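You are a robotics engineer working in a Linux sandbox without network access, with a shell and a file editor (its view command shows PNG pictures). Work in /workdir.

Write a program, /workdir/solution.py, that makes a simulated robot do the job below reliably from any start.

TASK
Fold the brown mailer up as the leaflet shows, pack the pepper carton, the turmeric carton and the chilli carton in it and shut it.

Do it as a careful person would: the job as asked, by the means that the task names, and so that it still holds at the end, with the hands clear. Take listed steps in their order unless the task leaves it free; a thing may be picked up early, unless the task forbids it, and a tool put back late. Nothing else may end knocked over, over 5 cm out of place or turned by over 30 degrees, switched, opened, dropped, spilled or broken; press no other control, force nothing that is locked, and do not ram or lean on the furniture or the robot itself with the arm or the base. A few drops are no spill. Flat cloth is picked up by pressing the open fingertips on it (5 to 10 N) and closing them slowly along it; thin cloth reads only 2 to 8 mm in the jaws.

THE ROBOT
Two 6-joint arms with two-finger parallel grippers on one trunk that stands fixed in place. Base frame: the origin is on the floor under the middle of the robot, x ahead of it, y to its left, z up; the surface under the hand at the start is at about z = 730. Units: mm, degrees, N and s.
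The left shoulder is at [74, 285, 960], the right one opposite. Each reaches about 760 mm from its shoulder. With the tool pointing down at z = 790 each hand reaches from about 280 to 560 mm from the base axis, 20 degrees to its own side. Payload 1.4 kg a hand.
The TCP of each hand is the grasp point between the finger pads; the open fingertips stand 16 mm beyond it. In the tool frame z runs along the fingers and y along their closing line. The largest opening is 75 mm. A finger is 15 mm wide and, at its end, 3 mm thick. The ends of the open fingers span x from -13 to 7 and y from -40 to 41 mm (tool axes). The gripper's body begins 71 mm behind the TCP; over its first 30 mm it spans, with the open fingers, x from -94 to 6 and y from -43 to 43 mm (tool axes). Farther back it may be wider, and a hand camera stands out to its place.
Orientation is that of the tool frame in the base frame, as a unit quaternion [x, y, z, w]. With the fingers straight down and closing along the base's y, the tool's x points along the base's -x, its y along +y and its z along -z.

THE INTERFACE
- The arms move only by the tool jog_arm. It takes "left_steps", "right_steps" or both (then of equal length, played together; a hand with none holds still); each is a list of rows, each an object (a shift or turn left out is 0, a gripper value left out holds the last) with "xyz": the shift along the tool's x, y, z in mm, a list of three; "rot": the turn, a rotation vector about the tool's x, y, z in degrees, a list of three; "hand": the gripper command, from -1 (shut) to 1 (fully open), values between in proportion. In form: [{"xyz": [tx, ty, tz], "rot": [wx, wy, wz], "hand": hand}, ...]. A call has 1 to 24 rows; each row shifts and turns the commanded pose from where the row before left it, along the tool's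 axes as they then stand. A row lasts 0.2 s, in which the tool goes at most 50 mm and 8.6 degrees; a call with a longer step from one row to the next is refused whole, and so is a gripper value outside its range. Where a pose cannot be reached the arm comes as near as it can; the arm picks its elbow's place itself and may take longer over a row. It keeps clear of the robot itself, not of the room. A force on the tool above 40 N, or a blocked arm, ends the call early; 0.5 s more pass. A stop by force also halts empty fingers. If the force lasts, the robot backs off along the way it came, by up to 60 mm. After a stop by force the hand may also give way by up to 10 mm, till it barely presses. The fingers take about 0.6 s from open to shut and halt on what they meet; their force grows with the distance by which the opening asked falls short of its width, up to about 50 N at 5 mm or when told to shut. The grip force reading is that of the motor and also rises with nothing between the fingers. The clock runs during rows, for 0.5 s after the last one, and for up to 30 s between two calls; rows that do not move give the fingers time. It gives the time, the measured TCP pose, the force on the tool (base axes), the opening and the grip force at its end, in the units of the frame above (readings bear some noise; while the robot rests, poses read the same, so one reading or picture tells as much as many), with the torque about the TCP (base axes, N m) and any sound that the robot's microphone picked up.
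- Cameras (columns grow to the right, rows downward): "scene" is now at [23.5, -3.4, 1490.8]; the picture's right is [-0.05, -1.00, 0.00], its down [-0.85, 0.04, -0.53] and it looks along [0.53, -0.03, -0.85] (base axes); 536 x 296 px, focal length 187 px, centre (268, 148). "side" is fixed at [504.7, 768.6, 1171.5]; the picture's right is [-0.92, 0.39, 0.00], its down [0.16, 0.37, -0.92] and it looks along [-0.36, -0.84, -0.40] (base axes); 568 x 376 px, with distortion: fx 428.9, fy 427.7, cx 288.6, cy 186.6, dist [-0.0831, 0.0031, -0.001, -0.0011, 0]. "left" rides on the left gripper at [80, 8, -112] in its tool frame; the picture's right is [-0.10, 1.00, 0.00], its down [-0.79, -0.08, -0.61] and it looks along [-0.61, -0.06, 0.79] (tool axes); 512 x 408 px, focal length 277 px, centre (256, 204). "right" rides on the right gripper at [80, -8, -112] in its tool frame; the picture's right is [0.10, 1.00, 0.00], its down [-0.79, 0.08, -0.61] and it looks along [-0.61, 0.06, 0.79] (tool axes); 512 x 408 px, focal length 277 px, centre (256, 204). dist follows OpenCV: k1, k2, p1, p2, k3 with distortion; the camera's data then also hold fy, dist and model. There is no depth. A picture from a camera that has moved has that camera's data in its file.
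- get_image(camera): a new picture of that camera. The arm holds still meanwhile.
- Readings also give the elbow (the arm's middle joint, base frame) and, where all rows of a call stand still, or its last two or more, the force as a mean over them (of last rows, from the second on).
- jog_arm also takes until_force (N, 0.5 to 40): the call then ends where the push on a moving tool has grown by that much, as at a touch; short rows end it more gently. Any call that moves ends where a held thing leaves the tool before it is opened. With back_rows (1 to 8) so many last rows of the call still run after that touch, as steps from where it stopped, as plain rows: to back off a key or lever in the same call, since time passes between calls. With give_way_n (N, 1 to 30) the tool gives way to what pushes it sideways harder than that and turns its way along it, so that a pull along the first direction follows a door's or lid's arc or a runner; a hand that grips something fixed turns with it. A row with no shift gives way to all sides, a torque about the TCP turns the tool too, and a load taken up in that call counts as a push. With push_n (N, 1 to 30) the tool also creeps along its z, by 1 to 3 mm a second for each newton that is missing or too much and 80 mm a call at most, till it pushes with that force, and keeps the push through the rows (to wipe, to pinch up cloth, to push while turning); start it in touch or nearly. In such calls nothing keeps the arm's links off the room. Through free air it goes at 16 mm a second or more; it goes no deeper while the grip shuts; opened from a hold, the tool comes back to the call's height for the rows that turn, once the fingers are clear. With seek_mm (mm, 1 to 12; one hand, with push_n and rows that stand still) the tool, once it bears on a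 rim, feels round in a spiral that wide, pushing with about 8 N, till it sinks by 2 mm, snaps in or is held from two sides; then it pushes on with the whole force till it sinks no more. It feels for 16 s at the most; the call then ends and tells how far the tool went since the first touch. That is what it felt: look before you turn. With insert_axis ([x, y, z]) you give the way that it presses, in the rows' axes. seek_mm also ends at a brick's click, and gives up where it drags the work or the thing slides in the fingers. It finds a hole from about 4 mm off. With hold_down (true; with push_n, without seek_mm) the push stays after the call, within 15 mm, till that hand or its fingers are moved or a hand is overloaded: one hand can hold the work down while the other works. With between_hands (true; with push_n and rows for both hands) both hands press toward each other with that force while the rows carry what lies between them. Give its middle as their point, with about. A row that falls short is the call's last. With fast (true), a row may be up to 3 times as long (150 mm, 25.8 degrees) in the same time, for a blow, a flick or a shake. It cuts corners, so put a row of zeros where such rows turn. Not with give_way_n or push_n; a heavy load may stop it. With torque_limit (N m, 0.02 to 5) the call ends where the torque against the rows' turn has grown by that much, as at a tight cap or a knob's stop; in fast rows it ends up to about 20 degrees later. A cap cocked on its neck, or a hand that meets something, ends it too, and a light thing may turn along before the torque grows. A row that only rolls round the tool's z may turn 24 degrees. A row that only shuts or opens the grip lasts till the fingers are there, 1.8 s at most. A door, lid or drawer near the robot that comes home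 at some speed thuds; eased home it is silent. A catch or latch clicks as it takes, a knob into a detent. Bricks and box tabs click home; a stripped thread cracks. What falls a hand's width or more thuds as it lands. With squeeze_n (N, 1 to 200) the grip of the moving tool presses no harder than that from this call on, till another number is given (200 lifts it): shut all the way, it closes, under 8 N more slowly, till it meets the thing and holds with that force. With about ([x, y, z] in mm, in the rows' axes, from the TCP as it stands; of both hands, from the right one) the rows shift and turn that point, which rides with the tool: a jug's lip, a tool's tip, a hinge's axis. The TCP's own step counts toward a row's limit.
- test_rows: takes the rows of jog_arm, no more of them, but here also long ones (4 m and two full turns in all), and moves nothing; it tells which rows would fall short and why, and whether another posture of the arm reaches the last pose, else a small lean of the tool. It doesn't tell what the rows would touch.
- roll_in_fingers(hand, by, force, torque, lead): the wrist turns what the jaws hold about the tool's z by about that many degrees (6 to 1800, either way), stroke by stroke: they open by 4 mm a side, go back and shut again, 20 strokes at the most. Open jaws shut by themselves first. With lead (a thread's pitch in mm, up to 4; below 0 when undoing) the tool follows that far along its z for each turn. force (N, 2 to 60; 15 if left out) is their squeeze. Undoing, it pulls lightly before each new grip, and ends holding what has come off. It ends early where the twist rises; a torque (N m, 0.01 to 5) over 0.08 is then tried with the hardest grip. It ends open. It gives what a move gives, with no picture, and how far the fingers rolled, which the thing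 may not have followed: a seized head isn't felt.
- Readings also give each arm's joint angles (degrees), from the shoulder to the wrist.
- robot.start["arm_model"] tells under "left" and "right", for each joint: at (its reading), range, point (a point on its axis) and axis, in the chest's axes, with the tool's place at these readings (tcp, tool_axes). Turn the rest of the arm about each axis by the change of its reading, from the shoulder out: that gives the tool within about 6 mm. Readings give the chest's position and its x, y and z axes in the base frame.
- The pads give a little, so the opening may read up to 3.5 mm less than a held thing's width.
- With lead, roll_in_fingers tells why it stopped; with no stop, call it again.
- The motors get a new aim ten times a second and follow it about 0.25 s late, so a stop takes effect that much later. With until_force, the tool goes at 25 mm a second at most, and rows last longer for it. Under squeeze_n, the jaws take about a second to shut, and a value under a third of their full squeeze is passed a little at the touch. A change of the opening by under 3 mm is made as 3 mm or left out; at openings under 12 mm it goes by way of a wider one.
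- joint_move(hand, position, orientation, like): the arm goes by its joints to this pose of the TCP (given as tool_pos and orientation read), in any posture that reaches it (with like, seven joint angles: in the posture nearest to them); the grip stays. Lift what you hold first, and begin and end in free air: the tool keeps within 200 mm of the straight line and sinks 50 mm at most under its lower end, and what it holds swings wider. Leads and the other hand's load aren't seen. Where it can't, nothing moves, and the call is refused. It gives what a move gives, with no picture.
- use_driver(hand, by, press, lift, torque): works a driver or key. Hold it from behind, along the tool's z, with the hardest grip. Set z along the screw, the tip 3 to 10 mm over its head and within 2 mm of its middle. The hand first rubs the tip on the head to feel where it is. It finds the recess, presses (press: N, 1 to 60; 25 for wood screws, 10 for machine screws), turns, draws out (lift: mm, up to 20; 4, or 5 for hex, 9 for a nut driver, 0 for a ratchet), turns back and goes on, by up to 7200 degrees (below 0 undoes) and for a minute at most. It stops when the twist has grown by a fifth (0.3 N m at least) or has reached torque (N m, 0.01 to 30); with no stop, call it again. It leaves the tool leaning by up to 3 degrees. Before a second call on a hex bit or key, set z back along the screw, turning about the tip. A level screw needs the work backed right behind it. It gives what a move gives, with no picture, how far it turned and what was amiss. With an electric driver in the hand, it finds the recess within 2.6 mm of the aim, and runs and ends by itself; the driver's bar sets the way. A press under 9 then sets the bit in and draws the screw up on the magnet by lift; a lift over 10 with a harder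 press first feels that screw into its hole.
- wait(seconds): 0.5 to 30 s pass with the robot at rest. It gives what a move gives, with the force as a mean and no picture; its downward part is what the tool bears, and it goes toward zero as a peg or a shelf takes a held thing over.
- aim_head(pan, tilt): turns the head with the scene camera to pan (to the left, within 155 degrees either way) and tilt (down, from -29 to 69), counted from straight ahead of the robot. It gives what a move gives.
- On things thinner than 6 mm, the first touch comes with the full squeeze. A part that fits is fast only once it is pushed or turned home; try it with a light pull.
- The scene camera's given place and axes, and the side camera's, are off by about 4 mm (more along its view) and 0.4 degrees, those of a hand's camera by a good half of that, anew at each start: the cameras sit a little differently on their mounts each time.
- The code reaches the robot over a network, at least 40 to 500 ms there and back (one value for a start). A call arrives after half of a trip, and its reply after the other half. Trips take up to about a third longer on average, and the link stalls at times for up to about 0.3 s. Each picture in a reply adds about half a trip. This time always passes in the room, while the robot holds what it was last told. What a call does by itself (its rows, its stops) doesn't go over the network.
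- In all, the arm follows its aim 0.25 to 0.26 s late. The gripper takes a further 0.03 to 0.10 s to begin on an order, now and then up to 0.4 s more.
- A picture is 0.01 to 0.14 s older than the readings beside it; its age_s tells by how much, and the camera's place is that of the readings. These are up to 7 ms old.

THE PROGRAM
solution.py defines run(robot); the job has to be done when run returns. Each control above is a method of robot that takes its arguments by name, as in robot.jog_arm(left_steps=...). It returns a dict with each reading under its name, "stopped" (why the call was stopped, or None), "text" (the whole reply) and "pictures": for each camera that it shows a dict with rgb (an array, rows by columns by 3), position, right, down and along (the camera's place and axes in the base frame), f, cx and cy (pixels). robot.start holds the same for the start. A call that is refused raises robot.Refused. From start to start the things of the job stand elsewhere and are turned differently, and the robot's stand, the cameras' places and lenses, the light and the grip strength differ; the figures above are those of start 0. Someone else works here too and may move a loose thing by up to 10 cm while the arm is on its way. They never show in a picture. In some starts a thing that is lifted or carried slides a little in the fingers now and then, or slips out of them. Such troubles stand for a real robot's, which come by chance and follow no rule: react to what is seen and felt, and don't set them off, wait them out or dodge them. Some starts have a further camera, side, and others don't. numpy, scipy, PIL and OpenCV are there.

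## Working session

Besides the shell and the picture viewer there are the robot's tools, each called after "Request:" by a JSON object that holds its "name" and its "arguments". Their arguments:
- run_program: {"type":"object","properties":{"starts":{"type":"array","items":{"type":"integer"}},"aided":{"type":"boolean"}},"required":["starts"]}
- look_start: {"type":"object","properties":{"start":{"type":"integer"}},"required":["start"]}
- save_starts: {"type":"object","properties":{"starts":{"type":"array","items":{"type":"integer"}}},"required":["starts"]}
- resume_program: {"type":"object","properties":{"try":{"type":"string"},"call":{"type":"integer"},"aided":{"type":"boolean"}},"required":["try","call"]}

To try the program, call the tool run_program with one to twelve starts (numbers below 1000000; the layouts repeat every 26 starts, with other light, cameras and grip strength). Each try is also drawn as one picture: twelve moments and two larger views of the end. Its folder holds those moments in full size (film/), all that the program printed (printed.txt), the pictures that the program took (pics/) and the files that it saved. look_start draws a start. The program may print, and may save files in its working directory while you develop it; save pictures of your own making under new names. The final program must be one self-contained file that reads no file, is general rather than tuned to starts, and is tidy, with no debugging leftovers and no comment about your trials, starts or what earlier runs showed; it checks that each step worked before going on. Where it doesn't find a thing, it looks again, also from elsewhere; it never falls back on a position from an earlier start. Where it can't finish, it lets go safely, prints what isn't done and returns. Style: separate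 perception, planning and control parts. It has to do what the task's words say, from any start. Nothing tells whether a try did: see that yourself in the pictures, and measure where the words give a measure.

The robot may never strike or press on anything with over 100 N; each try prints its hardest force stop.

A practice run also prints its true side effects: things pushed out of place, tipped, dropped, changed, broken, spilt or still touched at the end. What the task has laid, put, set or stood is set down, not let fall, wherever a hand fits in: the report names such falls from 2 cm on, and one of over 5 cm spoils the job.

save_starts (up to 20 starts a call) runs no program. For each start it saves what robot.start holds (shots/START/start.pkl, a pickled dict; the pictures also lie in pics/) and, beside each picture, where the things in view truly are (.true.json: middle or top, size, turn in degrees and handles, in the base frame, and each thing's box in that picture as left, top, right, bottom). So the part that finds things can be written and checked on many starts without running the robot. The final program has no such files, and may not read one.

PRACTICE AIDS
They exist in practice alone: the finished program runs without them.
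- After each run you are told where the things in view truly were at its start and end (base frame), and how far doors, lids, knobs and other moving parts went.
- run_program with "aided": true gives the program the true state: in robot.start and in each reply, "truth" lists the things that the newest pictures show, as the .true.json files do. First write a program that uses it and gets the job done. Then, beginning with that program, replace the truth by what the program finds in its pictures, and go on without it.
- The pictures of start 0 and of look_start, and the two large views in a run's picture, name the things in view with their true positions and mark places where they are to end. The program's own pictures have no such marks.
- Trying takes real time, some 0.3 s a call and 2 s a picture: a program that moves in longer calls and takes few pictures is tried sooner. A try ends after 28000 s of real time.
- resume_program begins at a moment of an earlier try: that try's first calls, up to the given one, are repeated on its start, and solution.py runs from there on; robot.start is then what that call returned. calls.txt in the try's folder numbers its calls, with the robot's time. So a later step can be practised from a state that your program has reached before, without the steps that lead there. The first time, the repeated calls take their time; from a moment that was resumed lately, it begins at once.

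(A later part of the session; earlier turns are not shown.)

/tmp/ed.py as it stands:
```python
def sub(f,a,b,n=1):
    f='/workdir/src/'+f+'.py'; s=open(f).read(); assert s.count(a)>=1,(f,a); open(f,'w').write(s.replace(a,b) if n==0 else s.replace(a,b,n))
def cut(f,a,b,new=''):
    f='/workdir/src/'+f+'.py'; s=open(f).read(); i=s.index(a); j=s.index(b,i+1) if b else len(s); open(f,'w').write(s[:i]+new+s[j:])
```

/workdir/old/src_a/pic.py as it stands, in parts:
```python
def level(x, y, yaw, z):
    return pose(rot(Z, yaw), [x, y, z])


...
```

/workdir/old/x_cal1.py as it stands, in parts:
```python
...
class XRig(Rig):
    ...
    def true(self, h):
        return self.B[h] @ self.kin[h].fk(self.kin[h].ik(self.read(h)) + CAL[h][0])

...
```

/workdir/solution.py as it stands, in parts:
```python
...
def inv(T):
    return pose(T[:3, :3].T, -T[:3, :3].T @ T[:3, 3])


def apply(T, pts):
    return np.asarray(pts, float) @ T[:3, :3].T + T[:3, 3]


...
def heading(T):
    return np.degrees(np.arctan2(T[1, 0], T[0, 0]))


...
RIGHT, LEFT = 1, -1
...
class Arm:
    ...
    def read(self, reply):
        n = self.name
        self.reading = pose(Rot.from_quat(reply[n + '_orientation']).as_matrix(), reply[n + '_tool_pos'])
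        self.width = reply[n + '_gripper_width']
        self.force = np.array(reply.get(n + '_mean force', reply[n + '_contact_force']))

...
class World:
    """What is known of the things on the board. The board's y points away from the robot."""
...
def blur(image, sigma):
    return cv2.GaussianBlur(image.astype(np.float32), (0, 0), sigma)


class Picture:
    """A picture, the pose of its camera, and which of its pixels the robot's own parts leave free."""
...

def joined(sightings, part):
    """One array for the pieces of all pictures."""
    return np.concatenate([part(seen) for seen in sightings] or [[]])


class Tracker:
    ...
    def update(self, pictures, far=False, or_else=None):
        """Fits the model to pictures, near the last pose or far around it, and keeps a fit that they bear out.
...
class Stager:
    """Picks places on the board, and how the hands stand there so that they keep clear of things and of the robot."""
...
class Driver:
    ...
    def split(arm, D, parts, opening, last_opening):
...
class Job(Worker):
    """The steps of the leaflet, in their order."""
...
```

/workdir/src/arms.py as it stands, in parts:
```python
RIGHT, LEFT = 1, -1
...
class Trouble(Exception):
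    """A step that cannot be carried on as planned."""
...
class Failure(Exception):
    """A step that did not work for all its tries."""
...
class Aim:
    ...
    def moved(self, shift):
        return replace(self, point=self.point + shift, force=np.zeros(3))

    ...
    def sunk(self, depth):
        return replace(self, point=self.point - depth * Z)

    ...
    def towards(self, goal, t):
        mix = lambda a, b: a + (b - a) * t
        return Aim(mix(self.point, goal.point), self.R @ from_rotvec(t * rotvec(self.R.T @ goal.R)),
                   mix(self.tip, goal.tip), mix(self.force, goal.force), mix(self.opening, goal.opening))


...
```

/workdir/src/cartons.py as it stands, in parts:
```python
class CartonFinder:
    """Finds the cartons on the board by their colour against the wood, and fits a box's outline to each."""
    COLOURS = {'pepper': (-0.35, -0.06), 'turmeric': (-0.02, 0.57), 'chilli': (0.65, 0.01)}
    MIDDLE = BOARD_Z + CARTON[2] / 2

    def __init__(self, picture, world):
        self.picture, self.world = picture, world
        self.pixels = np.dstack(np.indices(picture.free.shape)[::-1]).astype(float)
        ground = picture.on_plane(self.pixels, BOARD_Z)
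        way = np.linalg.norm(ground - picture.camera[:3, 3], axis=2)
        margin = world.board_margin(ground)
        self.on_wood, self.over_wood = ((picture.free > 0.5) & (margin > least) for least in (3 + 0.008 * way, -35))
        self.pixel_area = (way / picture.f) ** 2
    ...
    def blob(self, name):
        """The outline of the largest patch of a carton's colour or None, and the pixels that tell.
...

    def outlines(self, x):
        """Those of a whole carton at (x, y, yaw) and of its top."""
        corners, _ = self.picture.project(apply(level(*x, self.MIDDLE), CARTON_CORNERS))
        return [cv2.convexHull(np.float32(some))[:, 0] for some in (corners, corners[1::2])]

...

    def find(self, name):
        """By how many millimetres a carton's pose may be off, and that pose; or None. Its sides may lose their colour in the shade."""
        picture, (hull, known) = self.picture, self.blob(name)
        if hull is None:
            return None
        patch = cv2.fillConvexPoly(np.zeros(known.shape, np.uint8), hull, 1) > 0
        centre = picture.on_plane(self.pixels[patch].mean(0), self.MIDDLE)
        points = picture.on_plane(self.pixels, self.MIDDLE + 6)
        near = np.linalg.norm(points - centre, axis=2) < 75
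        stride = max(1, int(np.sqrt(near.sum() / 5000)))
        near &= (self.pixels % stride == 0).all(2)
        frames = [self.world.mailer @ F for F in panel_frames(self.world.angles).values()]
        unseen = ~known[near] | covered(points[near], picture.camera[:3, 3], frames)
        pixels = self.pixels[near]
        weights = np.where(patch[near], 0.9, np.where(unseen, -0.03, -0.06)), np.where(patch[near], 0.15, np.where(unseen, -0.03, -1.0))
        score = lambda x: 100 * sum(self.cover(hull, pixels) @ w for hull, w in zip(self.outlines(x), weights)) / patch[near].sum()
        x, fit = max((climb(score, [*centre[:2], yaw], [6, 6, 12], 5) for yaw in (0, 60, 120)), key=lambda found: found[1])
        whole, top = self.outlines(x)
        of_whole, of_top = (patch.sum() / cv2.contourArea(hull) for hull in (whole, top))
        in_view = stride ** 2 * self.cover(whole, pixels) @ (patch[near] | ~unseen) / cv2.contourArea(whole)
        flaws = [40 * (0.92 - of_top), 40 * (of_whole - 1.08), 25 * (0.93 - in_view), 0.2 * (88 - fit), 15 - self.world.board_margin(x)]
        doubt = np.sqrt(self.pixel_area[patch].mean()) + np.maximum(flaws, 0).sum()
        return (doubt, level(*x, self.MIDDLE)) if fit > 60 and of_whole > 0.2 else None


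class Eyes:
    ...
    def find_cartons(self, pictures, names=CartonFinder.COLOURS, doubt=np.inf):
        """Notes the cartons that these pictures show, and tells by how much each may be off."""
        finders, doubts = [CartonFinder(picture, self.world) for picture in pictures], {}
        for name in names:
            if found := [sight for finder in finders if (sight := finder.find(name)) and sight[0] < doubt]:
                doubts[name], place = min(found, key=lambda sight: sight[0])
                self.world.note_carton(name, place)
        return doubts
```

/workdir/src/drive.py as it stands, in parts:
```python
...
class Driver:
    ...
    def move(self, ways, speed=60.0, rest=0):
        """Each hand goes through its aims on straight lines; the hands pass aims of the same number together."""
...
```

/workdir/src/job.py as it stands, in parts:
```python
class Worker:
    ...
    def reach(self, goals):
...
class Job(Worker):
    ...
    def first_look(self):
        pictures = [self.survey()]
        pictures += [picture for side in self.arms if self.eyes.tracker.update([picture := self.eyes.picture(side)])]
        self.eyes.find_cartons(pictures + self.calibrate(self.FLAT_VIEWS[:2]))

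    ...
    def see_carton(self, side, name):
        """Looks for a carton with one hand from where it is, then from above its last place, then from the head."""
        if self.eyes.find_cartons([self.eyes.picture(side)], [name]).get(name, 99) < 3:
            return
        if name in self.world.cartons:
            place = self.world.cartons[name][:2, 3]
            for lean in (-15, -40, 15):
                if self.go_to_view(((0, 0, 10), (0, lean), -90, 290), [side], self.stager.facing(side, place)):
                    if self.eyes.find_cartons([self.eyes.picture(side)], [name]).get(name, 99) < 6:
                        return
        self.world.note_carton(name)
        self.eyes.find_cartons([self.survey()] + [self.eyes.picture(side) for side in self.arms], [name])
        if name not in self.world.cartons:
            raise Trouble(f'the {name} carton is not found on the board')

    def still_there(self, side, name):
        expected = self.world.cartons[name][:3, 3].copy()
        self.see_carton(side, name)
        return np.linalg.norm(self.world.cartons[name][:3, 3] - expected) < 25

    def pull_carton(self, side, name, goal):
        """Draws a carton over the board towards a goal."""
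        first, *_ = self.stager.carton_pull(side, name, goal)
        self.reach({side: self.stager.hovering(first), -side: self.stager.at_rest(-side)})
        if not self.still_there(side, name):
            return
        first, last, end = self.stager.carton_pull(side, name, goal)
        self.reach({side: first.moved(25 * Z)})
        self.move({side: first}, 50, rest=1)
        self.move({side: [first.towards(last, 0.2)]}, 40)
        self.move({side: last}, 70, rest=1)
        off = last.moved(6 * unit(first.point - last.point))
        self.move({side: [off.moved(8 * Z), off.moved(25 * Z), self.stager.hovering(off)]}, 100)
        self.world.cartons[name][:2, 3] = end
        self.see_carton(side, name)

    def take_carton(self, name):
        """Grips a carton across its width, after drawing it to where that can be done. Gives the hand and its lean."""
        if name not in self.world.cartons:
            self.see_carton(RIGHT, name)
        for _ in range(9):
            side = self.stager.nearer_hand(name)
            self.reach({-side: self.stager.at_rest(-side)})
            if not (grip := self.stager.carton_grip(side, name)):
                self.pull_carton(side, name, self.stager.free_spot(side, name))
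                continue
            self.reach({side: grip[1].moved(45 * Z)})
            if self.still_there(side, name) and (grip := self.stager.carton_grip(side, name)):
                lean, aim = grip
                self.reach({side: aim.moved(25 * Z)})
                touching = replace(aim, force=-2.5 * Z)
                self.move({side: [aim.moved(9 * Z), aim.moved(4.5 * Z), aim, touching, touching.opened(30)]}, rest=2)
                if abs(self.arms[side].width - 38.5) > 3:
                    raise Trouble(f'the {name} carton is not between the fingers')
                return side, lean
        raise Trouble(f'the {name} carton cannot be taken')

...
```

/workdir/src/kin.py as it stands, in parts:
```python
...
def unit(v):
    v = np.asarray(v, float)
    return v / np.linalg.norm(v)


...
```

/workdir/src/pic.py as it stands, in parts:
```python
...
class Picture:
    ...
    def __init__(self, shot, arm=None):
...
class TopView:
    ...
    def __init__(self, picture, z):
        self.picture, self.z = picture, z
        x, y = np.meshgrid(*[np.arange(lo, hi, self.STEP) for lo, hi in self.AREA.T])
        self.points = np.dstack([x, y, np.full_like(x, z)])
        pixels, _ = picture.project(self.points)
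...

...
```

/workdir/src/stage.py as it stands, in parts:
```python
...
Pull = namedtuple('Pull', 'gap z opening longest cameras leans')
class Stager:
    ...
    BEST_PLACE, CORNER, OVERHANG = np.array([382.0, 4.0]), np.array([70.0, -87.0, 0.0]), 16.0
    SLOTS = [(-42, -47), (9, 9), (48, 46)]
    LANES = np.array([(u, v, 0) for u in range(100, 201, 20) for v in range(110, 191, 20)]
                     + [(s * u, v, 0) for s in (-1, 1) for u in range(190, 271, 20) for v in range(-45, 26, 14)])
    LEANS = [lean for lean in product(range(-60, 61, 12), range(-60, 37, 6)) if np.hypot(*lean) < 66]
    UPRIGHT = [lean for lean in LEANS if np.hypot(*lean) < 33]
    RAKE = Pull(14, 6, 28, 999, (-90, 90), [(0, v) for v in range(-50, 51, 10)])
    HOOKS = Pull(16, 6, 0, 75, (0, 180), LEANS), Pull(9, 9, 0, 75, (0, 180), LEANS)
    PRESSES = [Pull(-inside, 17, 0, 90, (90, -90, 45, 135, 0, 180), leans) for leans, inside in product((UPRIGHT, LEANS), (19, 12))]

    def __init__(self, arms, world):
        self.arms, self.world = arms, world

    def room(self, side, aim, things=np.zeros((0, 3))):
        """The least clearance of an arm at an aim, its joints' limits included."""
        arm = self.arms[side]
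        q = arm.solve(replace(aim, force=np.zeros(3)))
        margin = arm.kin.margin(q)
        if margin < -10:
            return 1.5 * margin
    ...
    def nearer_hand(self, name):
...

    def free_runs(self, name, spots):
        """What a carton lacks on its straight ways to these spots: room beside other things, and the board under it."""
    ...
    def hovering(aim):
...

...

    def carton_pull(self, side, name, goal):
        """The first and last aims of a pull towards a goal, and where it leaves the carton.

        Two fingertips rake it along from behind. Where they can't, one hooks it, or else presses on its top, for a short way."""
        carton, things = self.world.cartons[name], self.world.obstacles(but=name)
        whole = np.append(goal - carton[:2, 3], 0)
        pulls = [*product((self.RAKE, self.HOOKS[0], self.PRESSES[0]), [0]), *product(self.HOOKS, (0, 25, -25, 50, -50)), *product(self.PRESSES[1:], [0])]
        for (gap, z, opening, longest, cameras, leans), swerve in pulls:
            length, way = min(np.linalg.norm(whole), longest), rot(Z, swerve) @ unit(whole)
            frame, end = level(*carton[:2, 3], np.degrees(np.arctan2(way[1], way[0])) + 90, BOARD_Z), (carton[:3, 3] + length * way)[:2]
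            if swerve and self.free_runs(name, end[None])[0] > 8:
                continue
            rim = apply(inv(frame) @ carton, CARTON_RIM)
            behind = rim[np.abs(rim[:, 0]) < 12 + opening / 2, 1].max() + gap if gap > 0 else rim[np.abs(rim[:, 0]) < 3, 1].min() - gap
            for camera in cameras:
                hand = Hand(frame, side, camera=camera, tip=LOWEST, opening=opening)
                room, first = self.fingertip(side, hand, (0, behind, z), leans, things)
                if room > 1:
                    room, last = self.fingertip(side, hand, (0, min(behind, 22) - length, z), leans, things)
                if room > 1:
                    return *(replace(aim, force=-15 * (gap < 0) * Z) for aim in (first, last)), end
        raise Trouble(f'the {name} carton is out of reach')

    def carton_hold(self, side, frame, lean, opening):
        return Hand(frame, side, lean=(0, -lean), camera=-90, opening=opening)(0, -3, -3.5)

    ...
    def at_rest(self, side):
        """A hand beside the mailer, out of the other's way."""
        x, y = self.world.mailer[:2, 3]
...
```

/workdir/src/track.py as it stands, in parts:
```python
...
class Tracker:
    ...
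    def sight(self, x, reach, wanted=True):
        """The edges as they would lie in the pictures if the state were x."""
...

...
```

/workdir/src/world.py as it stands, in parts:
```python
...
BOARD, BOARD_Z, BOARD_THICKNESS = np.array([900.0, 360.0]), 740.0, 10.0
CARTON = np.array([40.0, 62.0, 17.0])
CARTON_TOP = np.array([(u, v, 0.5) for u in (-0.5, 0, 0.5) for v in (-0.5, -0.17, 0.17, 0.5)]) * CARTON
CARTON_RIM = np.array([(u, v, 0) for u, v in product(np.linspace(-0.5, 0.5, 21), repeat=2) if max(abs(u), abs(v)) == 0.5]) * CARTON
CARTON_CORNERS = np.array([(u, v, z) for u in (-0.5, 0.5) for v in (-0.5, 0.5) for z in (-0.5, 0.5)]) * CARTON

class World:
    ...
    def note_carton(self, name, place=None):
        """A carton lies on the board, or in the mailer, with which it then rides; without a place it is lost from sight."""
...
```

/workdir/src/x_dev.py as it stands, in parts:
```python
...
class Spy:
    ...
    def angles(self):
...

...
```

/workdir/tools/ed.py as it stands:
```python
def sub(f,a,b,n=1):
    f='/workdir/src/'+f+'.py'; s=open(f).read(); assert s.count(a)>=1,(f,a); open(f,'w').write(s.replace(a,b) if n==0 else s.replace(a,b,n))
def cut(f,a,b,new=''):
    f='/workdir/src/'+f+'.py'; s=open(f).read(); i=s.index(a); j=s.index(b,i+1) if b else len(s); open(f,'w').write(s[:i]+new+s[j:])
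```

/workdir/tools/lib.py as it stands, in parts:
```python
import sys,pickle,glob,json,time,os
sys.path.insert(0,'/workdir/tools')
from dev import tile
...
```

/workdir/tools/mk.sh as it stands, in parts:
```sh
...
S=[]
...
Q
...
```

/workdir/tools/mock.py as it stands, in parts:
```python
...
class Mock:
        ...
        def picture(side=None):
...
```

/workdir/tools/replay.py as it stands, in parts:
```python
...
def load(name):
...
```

View /workdir/v/a.png

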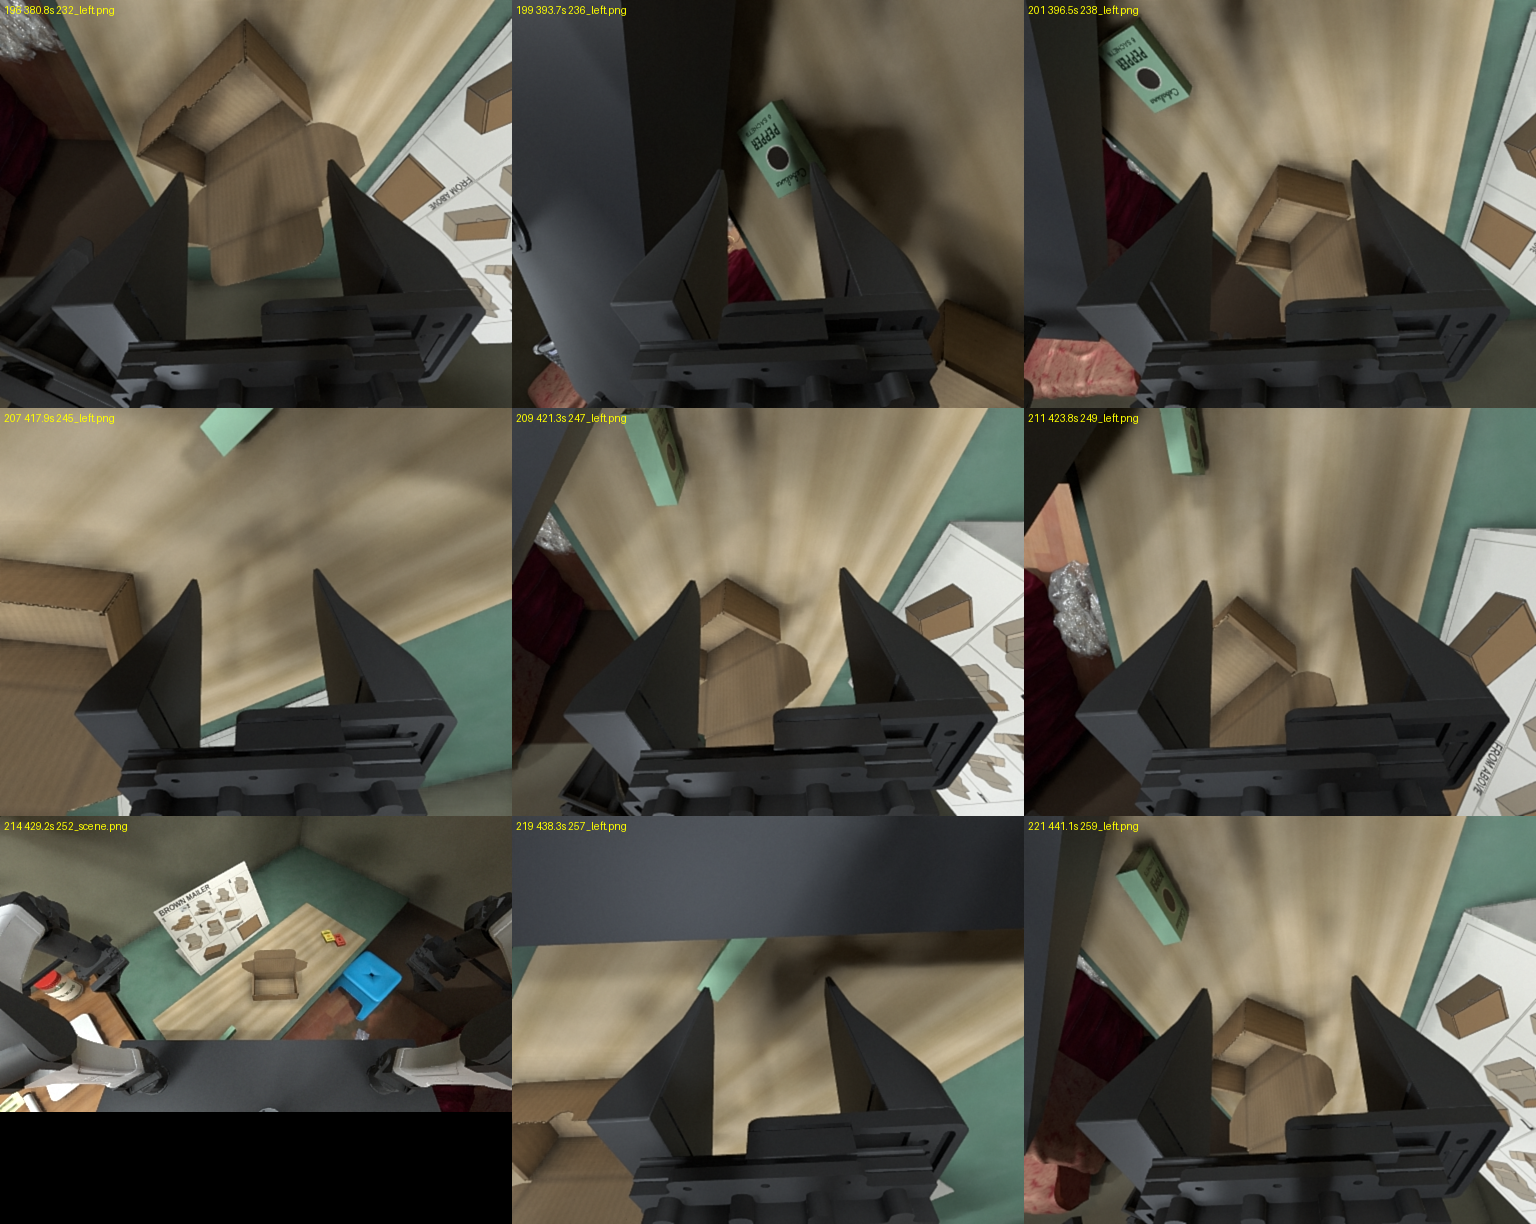

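```bash
cd /workdir && for f in runs/0[45]*/trace.txt runs/06*/trace.txt; do awk -v f=$f '/^#.*cartons/{ if(p){print "   ->",$0; p=0}; c=$0 } /pull_carton M/{ if ($0 ~ /w0/) { if(!p){print f; print "   <-",c}; p=1; print "     ",$0 } }' $f; done | sed -e 's/M[0-9,-]* //; s/take_carton.//; s/#[0-9]* [0-9]*s//' | cut -c1-110 | tail -75
```

```text
       clear_way/pull_carton |l [ 166 -104    5] F[-4 -1 -2] w0
       clear_way/pull_carton |l [226 -47   5] F[-4 -0 -1] w0
   ->  cartons pepper ~1 at[212.  95.] d[-7.7 -1.9  0. ]
runs/056_start143/trace.txt
   <-  cartons pepper ~1 at[212.  95.] d[-6.2 -2.5 -0.8]
       pull_carton |l [ 135 -158   14] F[ 1  4 15] w0
       pull_carton |l [ 139 -150   15] F[-2 -1  4] w0
       pull_carton |l [172 -87  15] F[-0 -3  6] w0
   ->  cartons pepper ~1 at[269. 128.] d[-6.2 -3.3  0. ]
runs/057_start161/trace.txt
   <-  cartons chilli ~1 at[ 730. -177.] d[-0.6 -4.1  4. ]
       pull_carton |r [262 361   6] F[-0 -6  2] w0
       pull_carton |r [256 349   7] F[-1  8 -2] w0
       pull_carton back=89 |r [235 276   7] F[-1  7 -0] w0
   ->  cartons chilli ~1 at[ 657. -163.] d[-1.   1.9 -0.5]
runs/057_start164/trace.txt
   <-  cartons turmeric ~1 at[ 742. -218.] d[  2.1 -12.   -0.5]
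       pull_carton |r [310 363   8] F[1 0 2] w0
       pull_carton |r [301 349   7] F[ 1 -8  2] w0
       pull_carton |r [261 291   9] F[ 1 -5  1] w0
   ->  cartons turmeric ~1 at[ 685. -179.] d[ 6.9 -7.1  1.2]
runs/057_start166/trace.txt
   <-  cartons pepper ~2 at[184. 120.] d[-9.8 -3.4  1. ]
       pull_carton |l [ 154 -178   13] F[-3  4 20] w0
       pull_carton |l [ 154 -173   14] F[-4  0  9] w0
       pull_carton |l [ 174 -122   14] F[-4 -3 13] w0
   ->  cartons pepper ~1 at[239. 144.] d[-7.9 -3.7  1. ]
runs/057_start166/trace.txt
   <-  cartons pepper ~1 at[239. 144.] d[-9.6 -6.6  1. ]
       pull_carton |l [ 169 -189    5] F[-0 -0  2] w0
       pull_carton |l [ 170 -171    6] F[-0  0 -1] w0
       pull_carton |l [180 -88   6] F[-1  2 -0] w0
   ->  cartons pepper ~1 at[325. 162.] d[-7.7 -4.4  0. ]
runs/057_start171/trace.txt
   <-  cartons pepper ~1 at[209. 223.] d[-3.5  0.8 -0.3]
       pull_carton |l [ 250 -134   15] F[ 1  3 22] w0
       pull_carton |l [ 251 -131   16] F[-0 -1 11] w0
       pull_carton |l [249 -75  17] F[ 1 -5  8] w0
   ->  cartons pepper ~1 at[264. 226.] d[-1.5  0.3 -0.3]
runs/057_start172/trace.txt
   <-  cartons chilli ~1 at[632. -90.] d[ 2.4 -2.8 -0.8]
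       clear_way/pull_carton |r [208 124   7] F[-0  1  1] w0
       clear_way/pull_carton |r [218 111   4] F[ 2  5 -1] w0
       clear_way/pull_carton |r [268  62   9] F[-4 -5  1] w0
   ->  cartons chilli ~1 at[ 641. -162.] d[ 3.9 -1.7  0.5]
runs/057_start173/trace.txt
   <-  cartons pepper ~1 at[234. 255.] d[-1.3  1.1 -1.5]
       pull_carton |l [ 290 -180    6] F[ 0 -0  1] w0
       pull_carton |l [ 290 -162    6] F[ 1  1 -2] w0
       pull_carton |l [292 -73   5] F[ 0  2 -2] w0
   ->  cartons pepper ~1 at[319. 252.] d[ 0.1 -0.8 -0.5]
runs/057_start177/trace.txt
   <-  cartons pepper ~1 at[229. 222.] d[-6.5  1.2  0.5]
       pull_carton |l [ 254 -129   16] F[-1  1 14] w0
       pull_carton |l [ 256 -126   16] F[-1 -0  6] w0
       pull_carton |l [253 -39  12] F[-1 -2  1] w0
   ->  cartons pepper ~1 at[265. 222.] d[-4.7  3.2 -0.8]
runs/057_start179/trace.txt
   <-  cartons turmeric ~1 at[ 725. -185.] d[-8.  -5.1  1. ]
       pull_carton |r [198 374   7] F[ 1 -9  2] w0
       pull_carton |r [200 357   8] F[-1  7  1] w0
       pull_carton |r [212 270   5] F[ 2 -4  1] w0
   ->  cartons turmeric ~1 at[ 649. -210.] d[-7.2 -1.8  1.5]
runs/061_start208/trace.txt
   <-  cartons turmeric ~1 at[ 217. -333.] d[-5.  -3.1  1.5]
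       pull_carton |r [ 326 -136   14] F[-1  3 20] w0
       pull_carton |r [ 324 -134   16] F[ 3 -4  7] w0
       pull_carton |r [290 -55  13] F[ 1 -1  1] w0
   ->  cartons turmeric ~46 at[ 227. -329.] d[  2.  -17.9 -86.5]
runs/061_start208/trace.txt
   <-  cartons turmeric ~1 at[ 227. -329.] d[-4.9 -1.9  0.5]
       pull_carton |r [ 346 -190    6] F[-0 -1  2] w0
       pull_carton |r [ 339 -174    6] F[ 0 -0 -0] w0
       pull_carton |r [301 -95   4] F[ 0  2 -1] w0
   ->  cartons turmeric ~1 at[ 283. -280.] d[-4.4 -1.  -0.5]
```

```bash
cd /workdir && cat > /tmp/exp.py <<'E'

_pull = Stager.carton_pull
def _pull2(self, side, name, goal):
    r = _pull(self, side, name, goal)
    if r[0].opening == 0:
        T = self.world.cartons[name]
        print('PULL', side, name, T[:2,3], round(heading(T)), 'goal', goal, 'local', apply(inv(T), r[0].point), 'way', T[:3,:3].T @ (r[1].point - r[0].point), 'z-axis', (100*r[0].R[:,2]).round(), (100*r[1].R[:,2]).round(), r[0].force)
    return r
Stager.carton_pull = _pull2
E
EXP=/tmp/exp.py tools/mk.sh dev "pushing the cartons" >/dev/null; nproc; (for s in 0 7 10 25 6 11 12 13; do (START=$s timeout 100 python3 tools/mock.py 2>&1 | grep -E "####|PULL|While|CRASH" | uniq > /tmp/m$s.txt) & done; wait); cp old/solution_066.py solution.py; cat /tmp/m{0,7,10,25,6,11,12,13}.txt; python3 - <<'E'
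import json,glob
for n in range(26):
    T={}
    for f in glob.glob(f'/workdir/shots/{n}/pics/*.true.json'):
        for t in json.load(open(f))['things']: T[t['name']]=t
    print(n,[(k[:3],t['centre'][:2],t['yaw']) for k,t in T.items() if 'carton' in k and t['centre'][0]<262],end='; ')
E
```

```text
2
0 [('tur', [217.0, -333.0], -117.0)]; 1 [('pep', [256.0, 248.0], -132.0)]; 2 []; 3 []; 4 []; 5 []; 6 []; 7 [('pep', [216.0, 96.0], 106.0)]; 8 []; 9 []; 10 [('pep', [184.0, 120.0], -130.0)]; 11 []; 12 []; 13 [('pep', [216.0, 7.0], -156.0)]; 14 [('pep', [230.0, 196.0], 140.0)]; 15 [('pep', [209.0, 223.0], 76.0)]; 16 [('pep', [242.0, 271.0], 150.0)]; 17 [('pep', [234.0, 255.0], 75.0)]; 18 []; 19 []; 20 [('pep', [248.0, 286.0], -171.0)]; 21 [('pep', [229.0, 222.0], 46.0)]; 22 []; 23 []; 24 [('pep', [238.0, 180.0], -33.0)]; 25 [('pep', [210.0, 288.0], -141.0)]; 
```

```bash
cd /workdir && python3 - <<'E'
import sys; sys.path.insert(0,'/workdir/tools')
from ed import *
sub('world',"CARTON = np.array([40.0, 62.0, 17.0])\n","CARTON, CARTON_ON_EDGE = np.array([40.0, 62.0, 17.0]), np.array([17.0, 62.0, 40.0])\n")
sub('world',"CARTON_CORNERS = np.array([(u, v, z) for u in (-0.5, 0.5) for v in (-0.5, 0.5) for z in (-0.5, 0.5)]) * CARTON","CUBE = np.array([(u, v, z) for u in (-0.5, 0.5) for v in (-0.5, 0.5) for z in (-0.5, 0.5)])")
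sub('cartons',"    MIDDLE = BOARD_Z + CARTON[2] / 2\n","")
sub('cartons',"def outlines(self, x):","def outlines(self, x, size):")
sub('cartons',"apply(level(*x, self.MIDDLE), CARTON_CORNERS)","apply(level(*x, BOARD_Z + size[2] / 2), CUBE * size)")
sub('cartons',"def find(self, name):","def find(self, name, size=CARTON):")
sub('cartons',"picture, (hull, known) = self.picture, self.blob(name)","picture, (hull, known), middle = self.picture, self.blob(name), BOARD_Z + size[2] / 2")
sub('cartons',"self.MIDDLE","middle",0)
sub('cartons',"self.outlines(x)","self.outlines(x, size)",0)
sub('cartons',"""        return doubts
""","""        return doubts

    def find_on_edge(self, picture, name):
        \"\"\"Notes a carton that stands on its long edge on the board, and tells whether it does.\"\"\"
        if (sight := CartonFinder(picture, self.world).find(name, CARTON_ON_EDGE)) and sight[0] < 6:
            self.world.note_carton(name, sight[1])
            return name in self.world.cartons
        return False
""")
sub('stage',"    def __init__(self, arms, world):\n        self.arms, self.world = arms, world\n\n    def room","    def __init__(self, arms, world):\n        self.arms, self.world = arms, world\n\n    def room")
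sub('stage',"(19, 12))]\n","""(19, 12))]
    PULLS = [*product((RAKE, HOOKS[0], PRESSES[0]), [0]), *product(HOOKS, (0, 25, -25, 50, -50)), *product(PRESSES[1:], [0])]
    TOPPLES = [(Pull(4, 32, 0, 42, (0, 180, 90, -90), LEANS), 0)]
""")
sub('stage',"def carton_pull(self, side, name, goal):","def carton_pull(self, side, name, goal, pulls=PULLS):")
sub('stage',"        pulls = [*product((self.RAKE, self.HOOKS[0], self.PRESSES[0]), [0]), *product(self.HOOKS, (0, 25, -25, 50, -50)), *product(self.PRESSES[1:], [0])]\n","")
sub('stage',"    def carton_hold(self","""    def carton_topple(self, side, name):
        \"\"\"A push high up on a carton that stands on its edge: to where it has room to fall, and rather away from the robot.\"\"\"
        goals = apply(self.world.cartons[name], np.array([42 * X, -42 * X]))[:, :2]
        best, other = goals[np.argsort(10 * self.free_runs(name, goals)[0] - goals[:, 0])]
        try:
            return self.carton_pull(side, name, best, self.TOPPLES)
        except Trouble:
            return self.carton_pull(side, name, other, self.TOPPLES)

    def carton_hold(self""")
sub('job','''then from the head."""
        if self.eyes.find_cartons''','''then from the head.

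        One that stands on its edge is laid flat again."""
        if self.eyes.find_cartons''')
sub('job',"""                    if self.eyes.find_cartons([self.eyes.picture(side)], [name]).get(name, 99) < 6:
                        return
""","""                    if self.eyes.find_cartons([picture := self.eyes.picture(side)], [name]).get(name, 99) < 6:
                        return
                    if self.eyes.find_on_edge(picture, name):
                        self.sweep(side, name, *self.stager.carton_topple(side, name))
                        place = self.world.cartons[name][:2, 3]
""")
cut('job',"        if not self.still_there(side, name):\n            return\n        first, last, end","    def take_carton","""        if self.still_there(side, name):
            self.sweep(side, name, *self.stager.carton_pull(side, name, goal))
            self.see_carton(side, name)

    def sweep(self, side, name, first, last, end):
        \"\"\"The fingertips come down at a carton, take it along to its end place and lift off.\"\"\"
        self.reach({side: first.moved(25 * Z)})
        self.move({side: first}, 50, rest=1)
        self.move({side: [first.towards(last, 0.2)]}, 40)
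        self.move({side: last}, 70, rest=1)
        off = last.moved(6 * unit(first.point - last.point))
        self.move({side: [off.moved(8 * Z), off.moved(25 * Z), self.stager.hovering(off)]}, 100)
        self.world.cartons[name][:2, 3] = end

""")
sub('job',"        for _ in range(9):\n            side = self.stager.nearer_hand(name)","        for _ in range(12):\n            side = self.stager.nearer_hand(name)")
sub('job',"raise Trouble(f'the {name} carton cannot be taken')","raise Failure(f'the {name} carton cannot be taken')")
E
grep -n "CARTON_CORNERS\|MIDDLE\|CUBE" src/*.py; sed -n 1,45p src/pic.py; cat runs/066_start1024/pics/259_left.json; echo; cat src/main.py
```

```text
src/cartons.py:34:        corners, _ = self.picture.project(apply(level(*x, BOARD_Z + size[2] / 2), CUBE * size))
src/world.py:24:CUBE = np.array([(u, v, z) for u in (-0.5, 0.5) for v in (-0.5, 0.5) for z in (-0.5, 0.5)])


# ----------------------------------------------------------------------------------------------------------------------
# Perception
# ----------------------------------------------------------------------------------------------------------------------

STEP_SCALE, LINE_SCALE, BAND_SCALE, PEAK_SCALE = np.array([0.05, 0.012, 0.04]), 0.025, 0.02, 0.8


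def blur(image, sigma):
    return cv2.GaussianBlur(image.astype(np.float32), (0, 0), sigma)


class Picture:
    """A picture, the pose of its camera, and which of its pixels the robot's own parts leave free."""

    def __init__(self, shot, arm=None):
        U, _, Vt = np.linalg.svd(np.column_stack([shot['right'], shot['down'], shot['along']]))
        self.camera, self.arm = pose(U @ Vt, shot['position']), arm
        if arm:
            self.joints, self.opening = arm.joints(), arm.width
            self.follow_arm(np.zeros(6))
        self.f, self.centre = shot['f'], np.array([shot['cx'], shot['cy']]) - 0.5
        self.logs = np.log(blur(shot['rgb'], 0.7) + 8)
        self.tones = self.logs @ np.float32([[1 / 3, 1 / 3, 1 / 3], [1, -1.45, 0.45], [1, 0, -1]]).T
        self.free = np.ones(self.logs.shape[:2], np.float32)

    def follow_arm(self, wobble):
        """Places a hand's camera by the arm's present calibration."""
        self.tool = self.arm.pose_at(self.joints) @ nudge(np.zeros(3), wobble)
        self.camera = self.tool @ self.arm.eye

    def project(self, points):
        """Pixels and depths of points."""
        local = apply(inv(self.camera), points)
        depth = np.maximum(local[..., 2], 1.0)
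        return local[..., :2] / depth[..., None] * self.f + self.centre, depth

    def on_plane(self, pixels, z):
        rays = (pixels - self.centre) / self.f @ self.camera[:3, :2].T + self.camera[:3, 2]
        return self.camera[:3, 3] + rays * (z - self.camera[2, 3]) / np.minimum(rays[..., 2:], -1e-3)

    @staticmethod
    def sample(image, pixels):
        grid = pixels.reshape(len(pixels), -1, 2).astype(np.float32)
{"position": [197.4, 290.8, 980.0], "right": [0.7854, 0.6188, 0.021], "down": [0.3415, -0.4613, 0.8189], "along": [0.5164, -0.6359, -0.5735], "f": 276.9, "cx": 256.0, "cy": 204.0, "age_s": 0.046}


def run(robot):
    job = Job(robot)
    try:
        job.work()
    except Exception as failure:
        print(f'Stopped: {failure}.')
        print(f"Not done: {', '.join(step.what for step in job.to_do)}.")
        job.give_up()
```

```bash
cd /workdir && tools/mk.sh >/dev/null && cp solution.py /tmp/new.py && cp old/solution_066.py solution.py && cat > /tmp/edge.py <<'E'
import sys,glob,json,os,time
from PIL import Image
exec(open('/tmp/new.py').read())
def test(run,files,names,board,mailer,folded,verbose):
    w=World(); w.board=level(*board,740); w.mailer=level(*mailer,741); n=fp=0
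    if folded: w.angles.update(front=90,back=90,outerR=90,outerL=90,topR=90,topL=90,innerR=90,innerL=90)
    for f in files:
        s=json.load(open(f[:-3]+'json')); s['rgb']=np.array(Image.open(f).convert('RGB'))
        p=Picture(s); p.free[(blur(s['rgb'],2).max(2)<45)]=0; F=CartonFinder(p,w)
        for name in names:
            a=F.find(name); b=F.find(name,CARTON_ON_EDGE)
            d=lambda r: f'{r[0]:5.1f} at {r[1][:2,3].round()} {heading(r[1]):.0f}' if r else 'none'
            n+=bool(a); bad=b and b[0]<6 and not(a and a[0]<6); fp+=bool(bad)
            if verbose or bad: print(run,os.path.basename(f),name,'flat',d(a),'| edge',d(b),flush=True)
    print(run,'sightings',n,'taken for on edge',fp,flush=True)
num=lambda f:int(os.path.basename(f).split('_')[0])
pics=lambda r,c:sorted(glob.glob(f'/workdir/runs/{r}/pics/*_{c}.png'),key=num)
if sys.argv[1]=='a':
    test('1024',[f for f in pics('066_start1024','left') if 235<=num(f)<=330],['pepper'],(449,-18,-45),(383,-27,-88),True,True)
else:
    t=time.time()
    for r,b,m in (('066_start1021',(449,-18,-45),(375,-23,-91)),('066_start1015',(449,53,-45),(397,-4,-94)),('066_start1019',(520,53,-45),(401,46,-93))):
        fs=[f for c in ('left','right') for f in pics(r,c) if num(f)>5][::3]
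        test(r,fs,list(CartonFinder.COLOURS),b,m,False,False)
        if time.time()-t>35: break
E
export OMP_NUM_THREADS=1 OPENBLAS_NUM_THREADS=1; (timeout 60 python3 /tmp/edge.py a > /tmp/a.txt 2>&1 & timeout 60 python3 /tmp/edge.py b > /tmp/b.txt 2>&1 & wait); cat /tmp/a.txt /tmp/b.txt
```

```text
1024 236_left.png pepper flat   5.3 at [177. 110.] 54 | edge   5.0 at [179. 117.] 53
1024 238_left.png pepper flat   1.1 at [184. 104.] 51 | edge   1.3 at [185. 112.] 52
1024 245_left.png pepper flat none | edge  40.5 at [199. 128.] 50
1024 247_left.png pepper flat none | edge   1.5 at [202. 123.] 50
1024 249_left.png pepper flat none | edge  14.1 at [197. 127.] 50
1024 254_left.png pepper flat none | edge   3.2 at [210. 146.] 50
1024 257_left.png pepper flat none | edge   2.1 at [206. 123.] 51
1024 259_left.png pepper flat none | edge   1.1 at [202. 125.] 50
1024 261_left.png pepper flat none | edge   3.9 at [204. 125.] 50
1024 263_left.png pepper flat none | edge   1.2 at [198. 128.] 52
1024 268_left.png pepper flat none | edge   3.0 at [210. 146.] 50
1024 274_left.png pepper flat none | edge none
1024 276_left.png pepper flat none | edge   2.8 at [200. 125.] 50
1024 278_left.png pepper flat none | edge   7.4 at [198. 128.] 50
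1024 284_left.png pepper flat none | edge   3.6 at [210. 146.] 50
1024 287_left.png pepper flat none | edge   0.8 at [198. 130.] 51
1024 289_left.png pepper flat none | edge   1.2 at [201. 126.] 50
1024 291_left.png pepper flat none | edge   2.8 at [204. 124.] 50
1024 293_left.png pepper flat none | edge   1.2 at [197. 128.] 52
1024 298_left.png pepper flat none | edge   3.0 at [210. 146.] 50
1024 304_left.png pepper flat none | edge none
1024 306_left.png pepper flat none | edge   2.9 at [201. 124.] 50
1024 308_left.png pepper flat none | edge   9.1 at [198. 128.] 50
1024 313_left.png pepper flat none | edge   4.2 at [210. 146.] 50
1024 316_left.png pepper flat none | edge   0.8 at [198. 130.] 51
1024 318_left.png pepper flat none | edge   2.1 at [201. 126.] 50
1024 320_left.png pepper flat none | edge   3.1 at [204. 124.] 50
1024 322_left.png pepper flat none | edge   1.2 at [198. 128.] 51
1024 327_left.png pepper flat none | edge   4.7 at [210. 146.] 50
1024 sightings 2 taken for on edge 21
066_start1021 sightings 33 taken for on edge 0
```

```bash
cd /workdir && python3 - <<'E'
import sys; sys.path.insert(0,'/workdir/tools')
from ed import *
sub('job',"""                    if self.eyes.find_cartons([picture := self.eyes.picture(side)], [name]).get(name, 99) < 6:
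                        return
                    if self.eyes.find_on_edge(picture, name):
""","""                    picture = self.eyes.picture(side)
                    if (doubt := self.eyes.find_cartons([picture], [name]).get(name, 99)) < 6:
                        return
                    if doubt > 15 and self.eyes.find_on_edge(picture, name):
""")
E
cat > /tmp/exp.py <<'E'

_take = Job.take_carton
def _take2(self, name):
    if name == 'pepper':
        keep = self.world.cartons[name].copy()
        for spot in ((199, 139, 50), (225, 225, -14), (260, 250, 90), (330, 200, 10)):
            self.world.cartons[name] = level(*spot, 760)
            r = self.stager.carton_topple(LEFT, name)
            print('TOPPLE', spot, r[0].point, r[1].point, (100*r[0].R[:,2]).round(), r[2])
            self.sweep(LEFT, name, *r)
        self.world.cartons[name] = keep
    return _take(self, name)
Job.take_carton = _take2
E
export OMP_NUM_THREADS=1 OPENBLAS_NUM_THREADS=1; EXP=/tmp/exp.py tools/mk.sh dev - >/dev/null; (START=10 timeout 70 python3 -u tools/mock.py > /tmp/a.txt 2>&1 & START=15 timeout 70 python3 -u tools/mock.py > /tmp/b.txt 2>&1 & wait); cp old/solution_066.py solution.py; cat /tmp/a.txt /tmp/b.txt | cut -c1-170
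```

```text
######## start 10
 212s work/fold_ear.1    !!lm=2j3
 261s work/fold_ear.1    !!rm=2j3
 265s go_to_view/reach    !!rm=3j3
TOPPLE (199, 139, 50) [183.6 120.6 772. ] [211.9 154.3 772. ] [-56. -66. -50.] [226.  171.2]
TOPPLE (225, 225, -14) [201.7 230.8 772. ] [244.4 220.2 772. ] [-39.  10. -91.] [265.8 214.8]
TOPPLE (260, 250, 90) [260. 226. 772.] [260. 270. 772.] [   0.    0. -100.] [260. 292.]
TOPPLE (330, 200, 10) [306.4 195.8 772. ] [349.7 203.5 772. ] [  4. -20. -98.] [371.4 207.3]
ALL DONE 627.6999999999997
cpu 25
######## start 15
 186s work/fold_ear.1    !!lm=2j3
 234s work/fold_ear.1    !!rm=2j3
 239s go_to_view/reach    !!rm=3j3
TOPPLE (199, 139, 50) [183.6 120.6 772. ] [211.9 154.3 772. ] [-56. -66. -50.] [226.  171.2]
TOPPLE (225, 225, -14) [201.7 230.8 772. ] [244.4 220.2 772. ] [-39.  10. -91.] [265.8 214.8]
TOPPLE (260, 250, 90) [260. 226. 772.] [260. 270. 772.] [   0.    0. -100.] [260. 292.]
TOPPLE (330, 200, 10) [306.4 195.8 772. ] [349.7 203.5 772. ] [  4. -20. -98.] [371.4 207.3]
ALL DONE 611.4999999999986
cpu 24
```

```bash
cd /workdir && python3 - <<'E'
import sys; sys.path.insert(0,'/workdir/tools')
from ed import *
sub('stage',"TOPPLES = [(Pull(4, 32, 0, 42, (0, 180, 90, -90), LEANS), 0)]","TOPPLES = [(Pull(4, 32, 0, 42, (90, -90, 45, 135, 0, 180), leans), 0) for leans in (UPRIGHT, LEANS)]")
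E
cat > /tmp/exp.py <<'E'

def EXPERIMENT(job):
    job.first_look()
    name, side = 'pepper', LEFT
    tell = lambda tag: print(tag, job.spy.last['time'], {k: job.spy.things['pepper carton'][k] for k in ('centre', 'yaw')})
    job.reach({RIGHT: job.stager.at_rest(RIGHT)})
    job.see_carton(side, name)
    for inside in (4, 6, 3):
        T = job.world.cartons[name]
        goal = max(apply(T, np.array([30 * X, -30 * X]))[:, :2], key=lambda g: g[0] + 0.3 * g[1])
        first, last, end = job.stager.carton_pull(side, name, goal, [(Pull(-inside, 17, 0, 30, (90, -90, 45, 135, 0, 180), l), 0) for l in (Stager.UPRIGHT, Stager.LEANS)])
        job.reach({side: first.moved(25 * Z)})
        job.move({side: first}, 50, rest=1)
        mid = first.towards(last, 0.45).sunk(7)
        job.move({side: [mid, last.sunk(7)]}, 40)
        job.move({side: [last.moved(10 * unit(last.point - first.point)), job.stager.hovering(last.moved(10 * unit(last.point - first.point)))]}, 60)
        job.eyes.picture()
        job.eyes.picture(side)
        tell('flipped?')
        up = job.spy.things['pepper carton']['centre'][2] > 755
        job.see_carton(side, name)
        tell('seen')
        print('believed', job.world.cartons[name][:3, 3])
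        if up or job.spy.last['time'] > 75:
            break
    if job.spy.things['pepper carton']['centre'][2] > 755:
        job.see_carton(side, name)
        tell('seen again')
E
EXP=/tmp/exp.py tools/mk.sh dev -
```

```text
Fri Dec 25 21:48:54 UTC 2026
```

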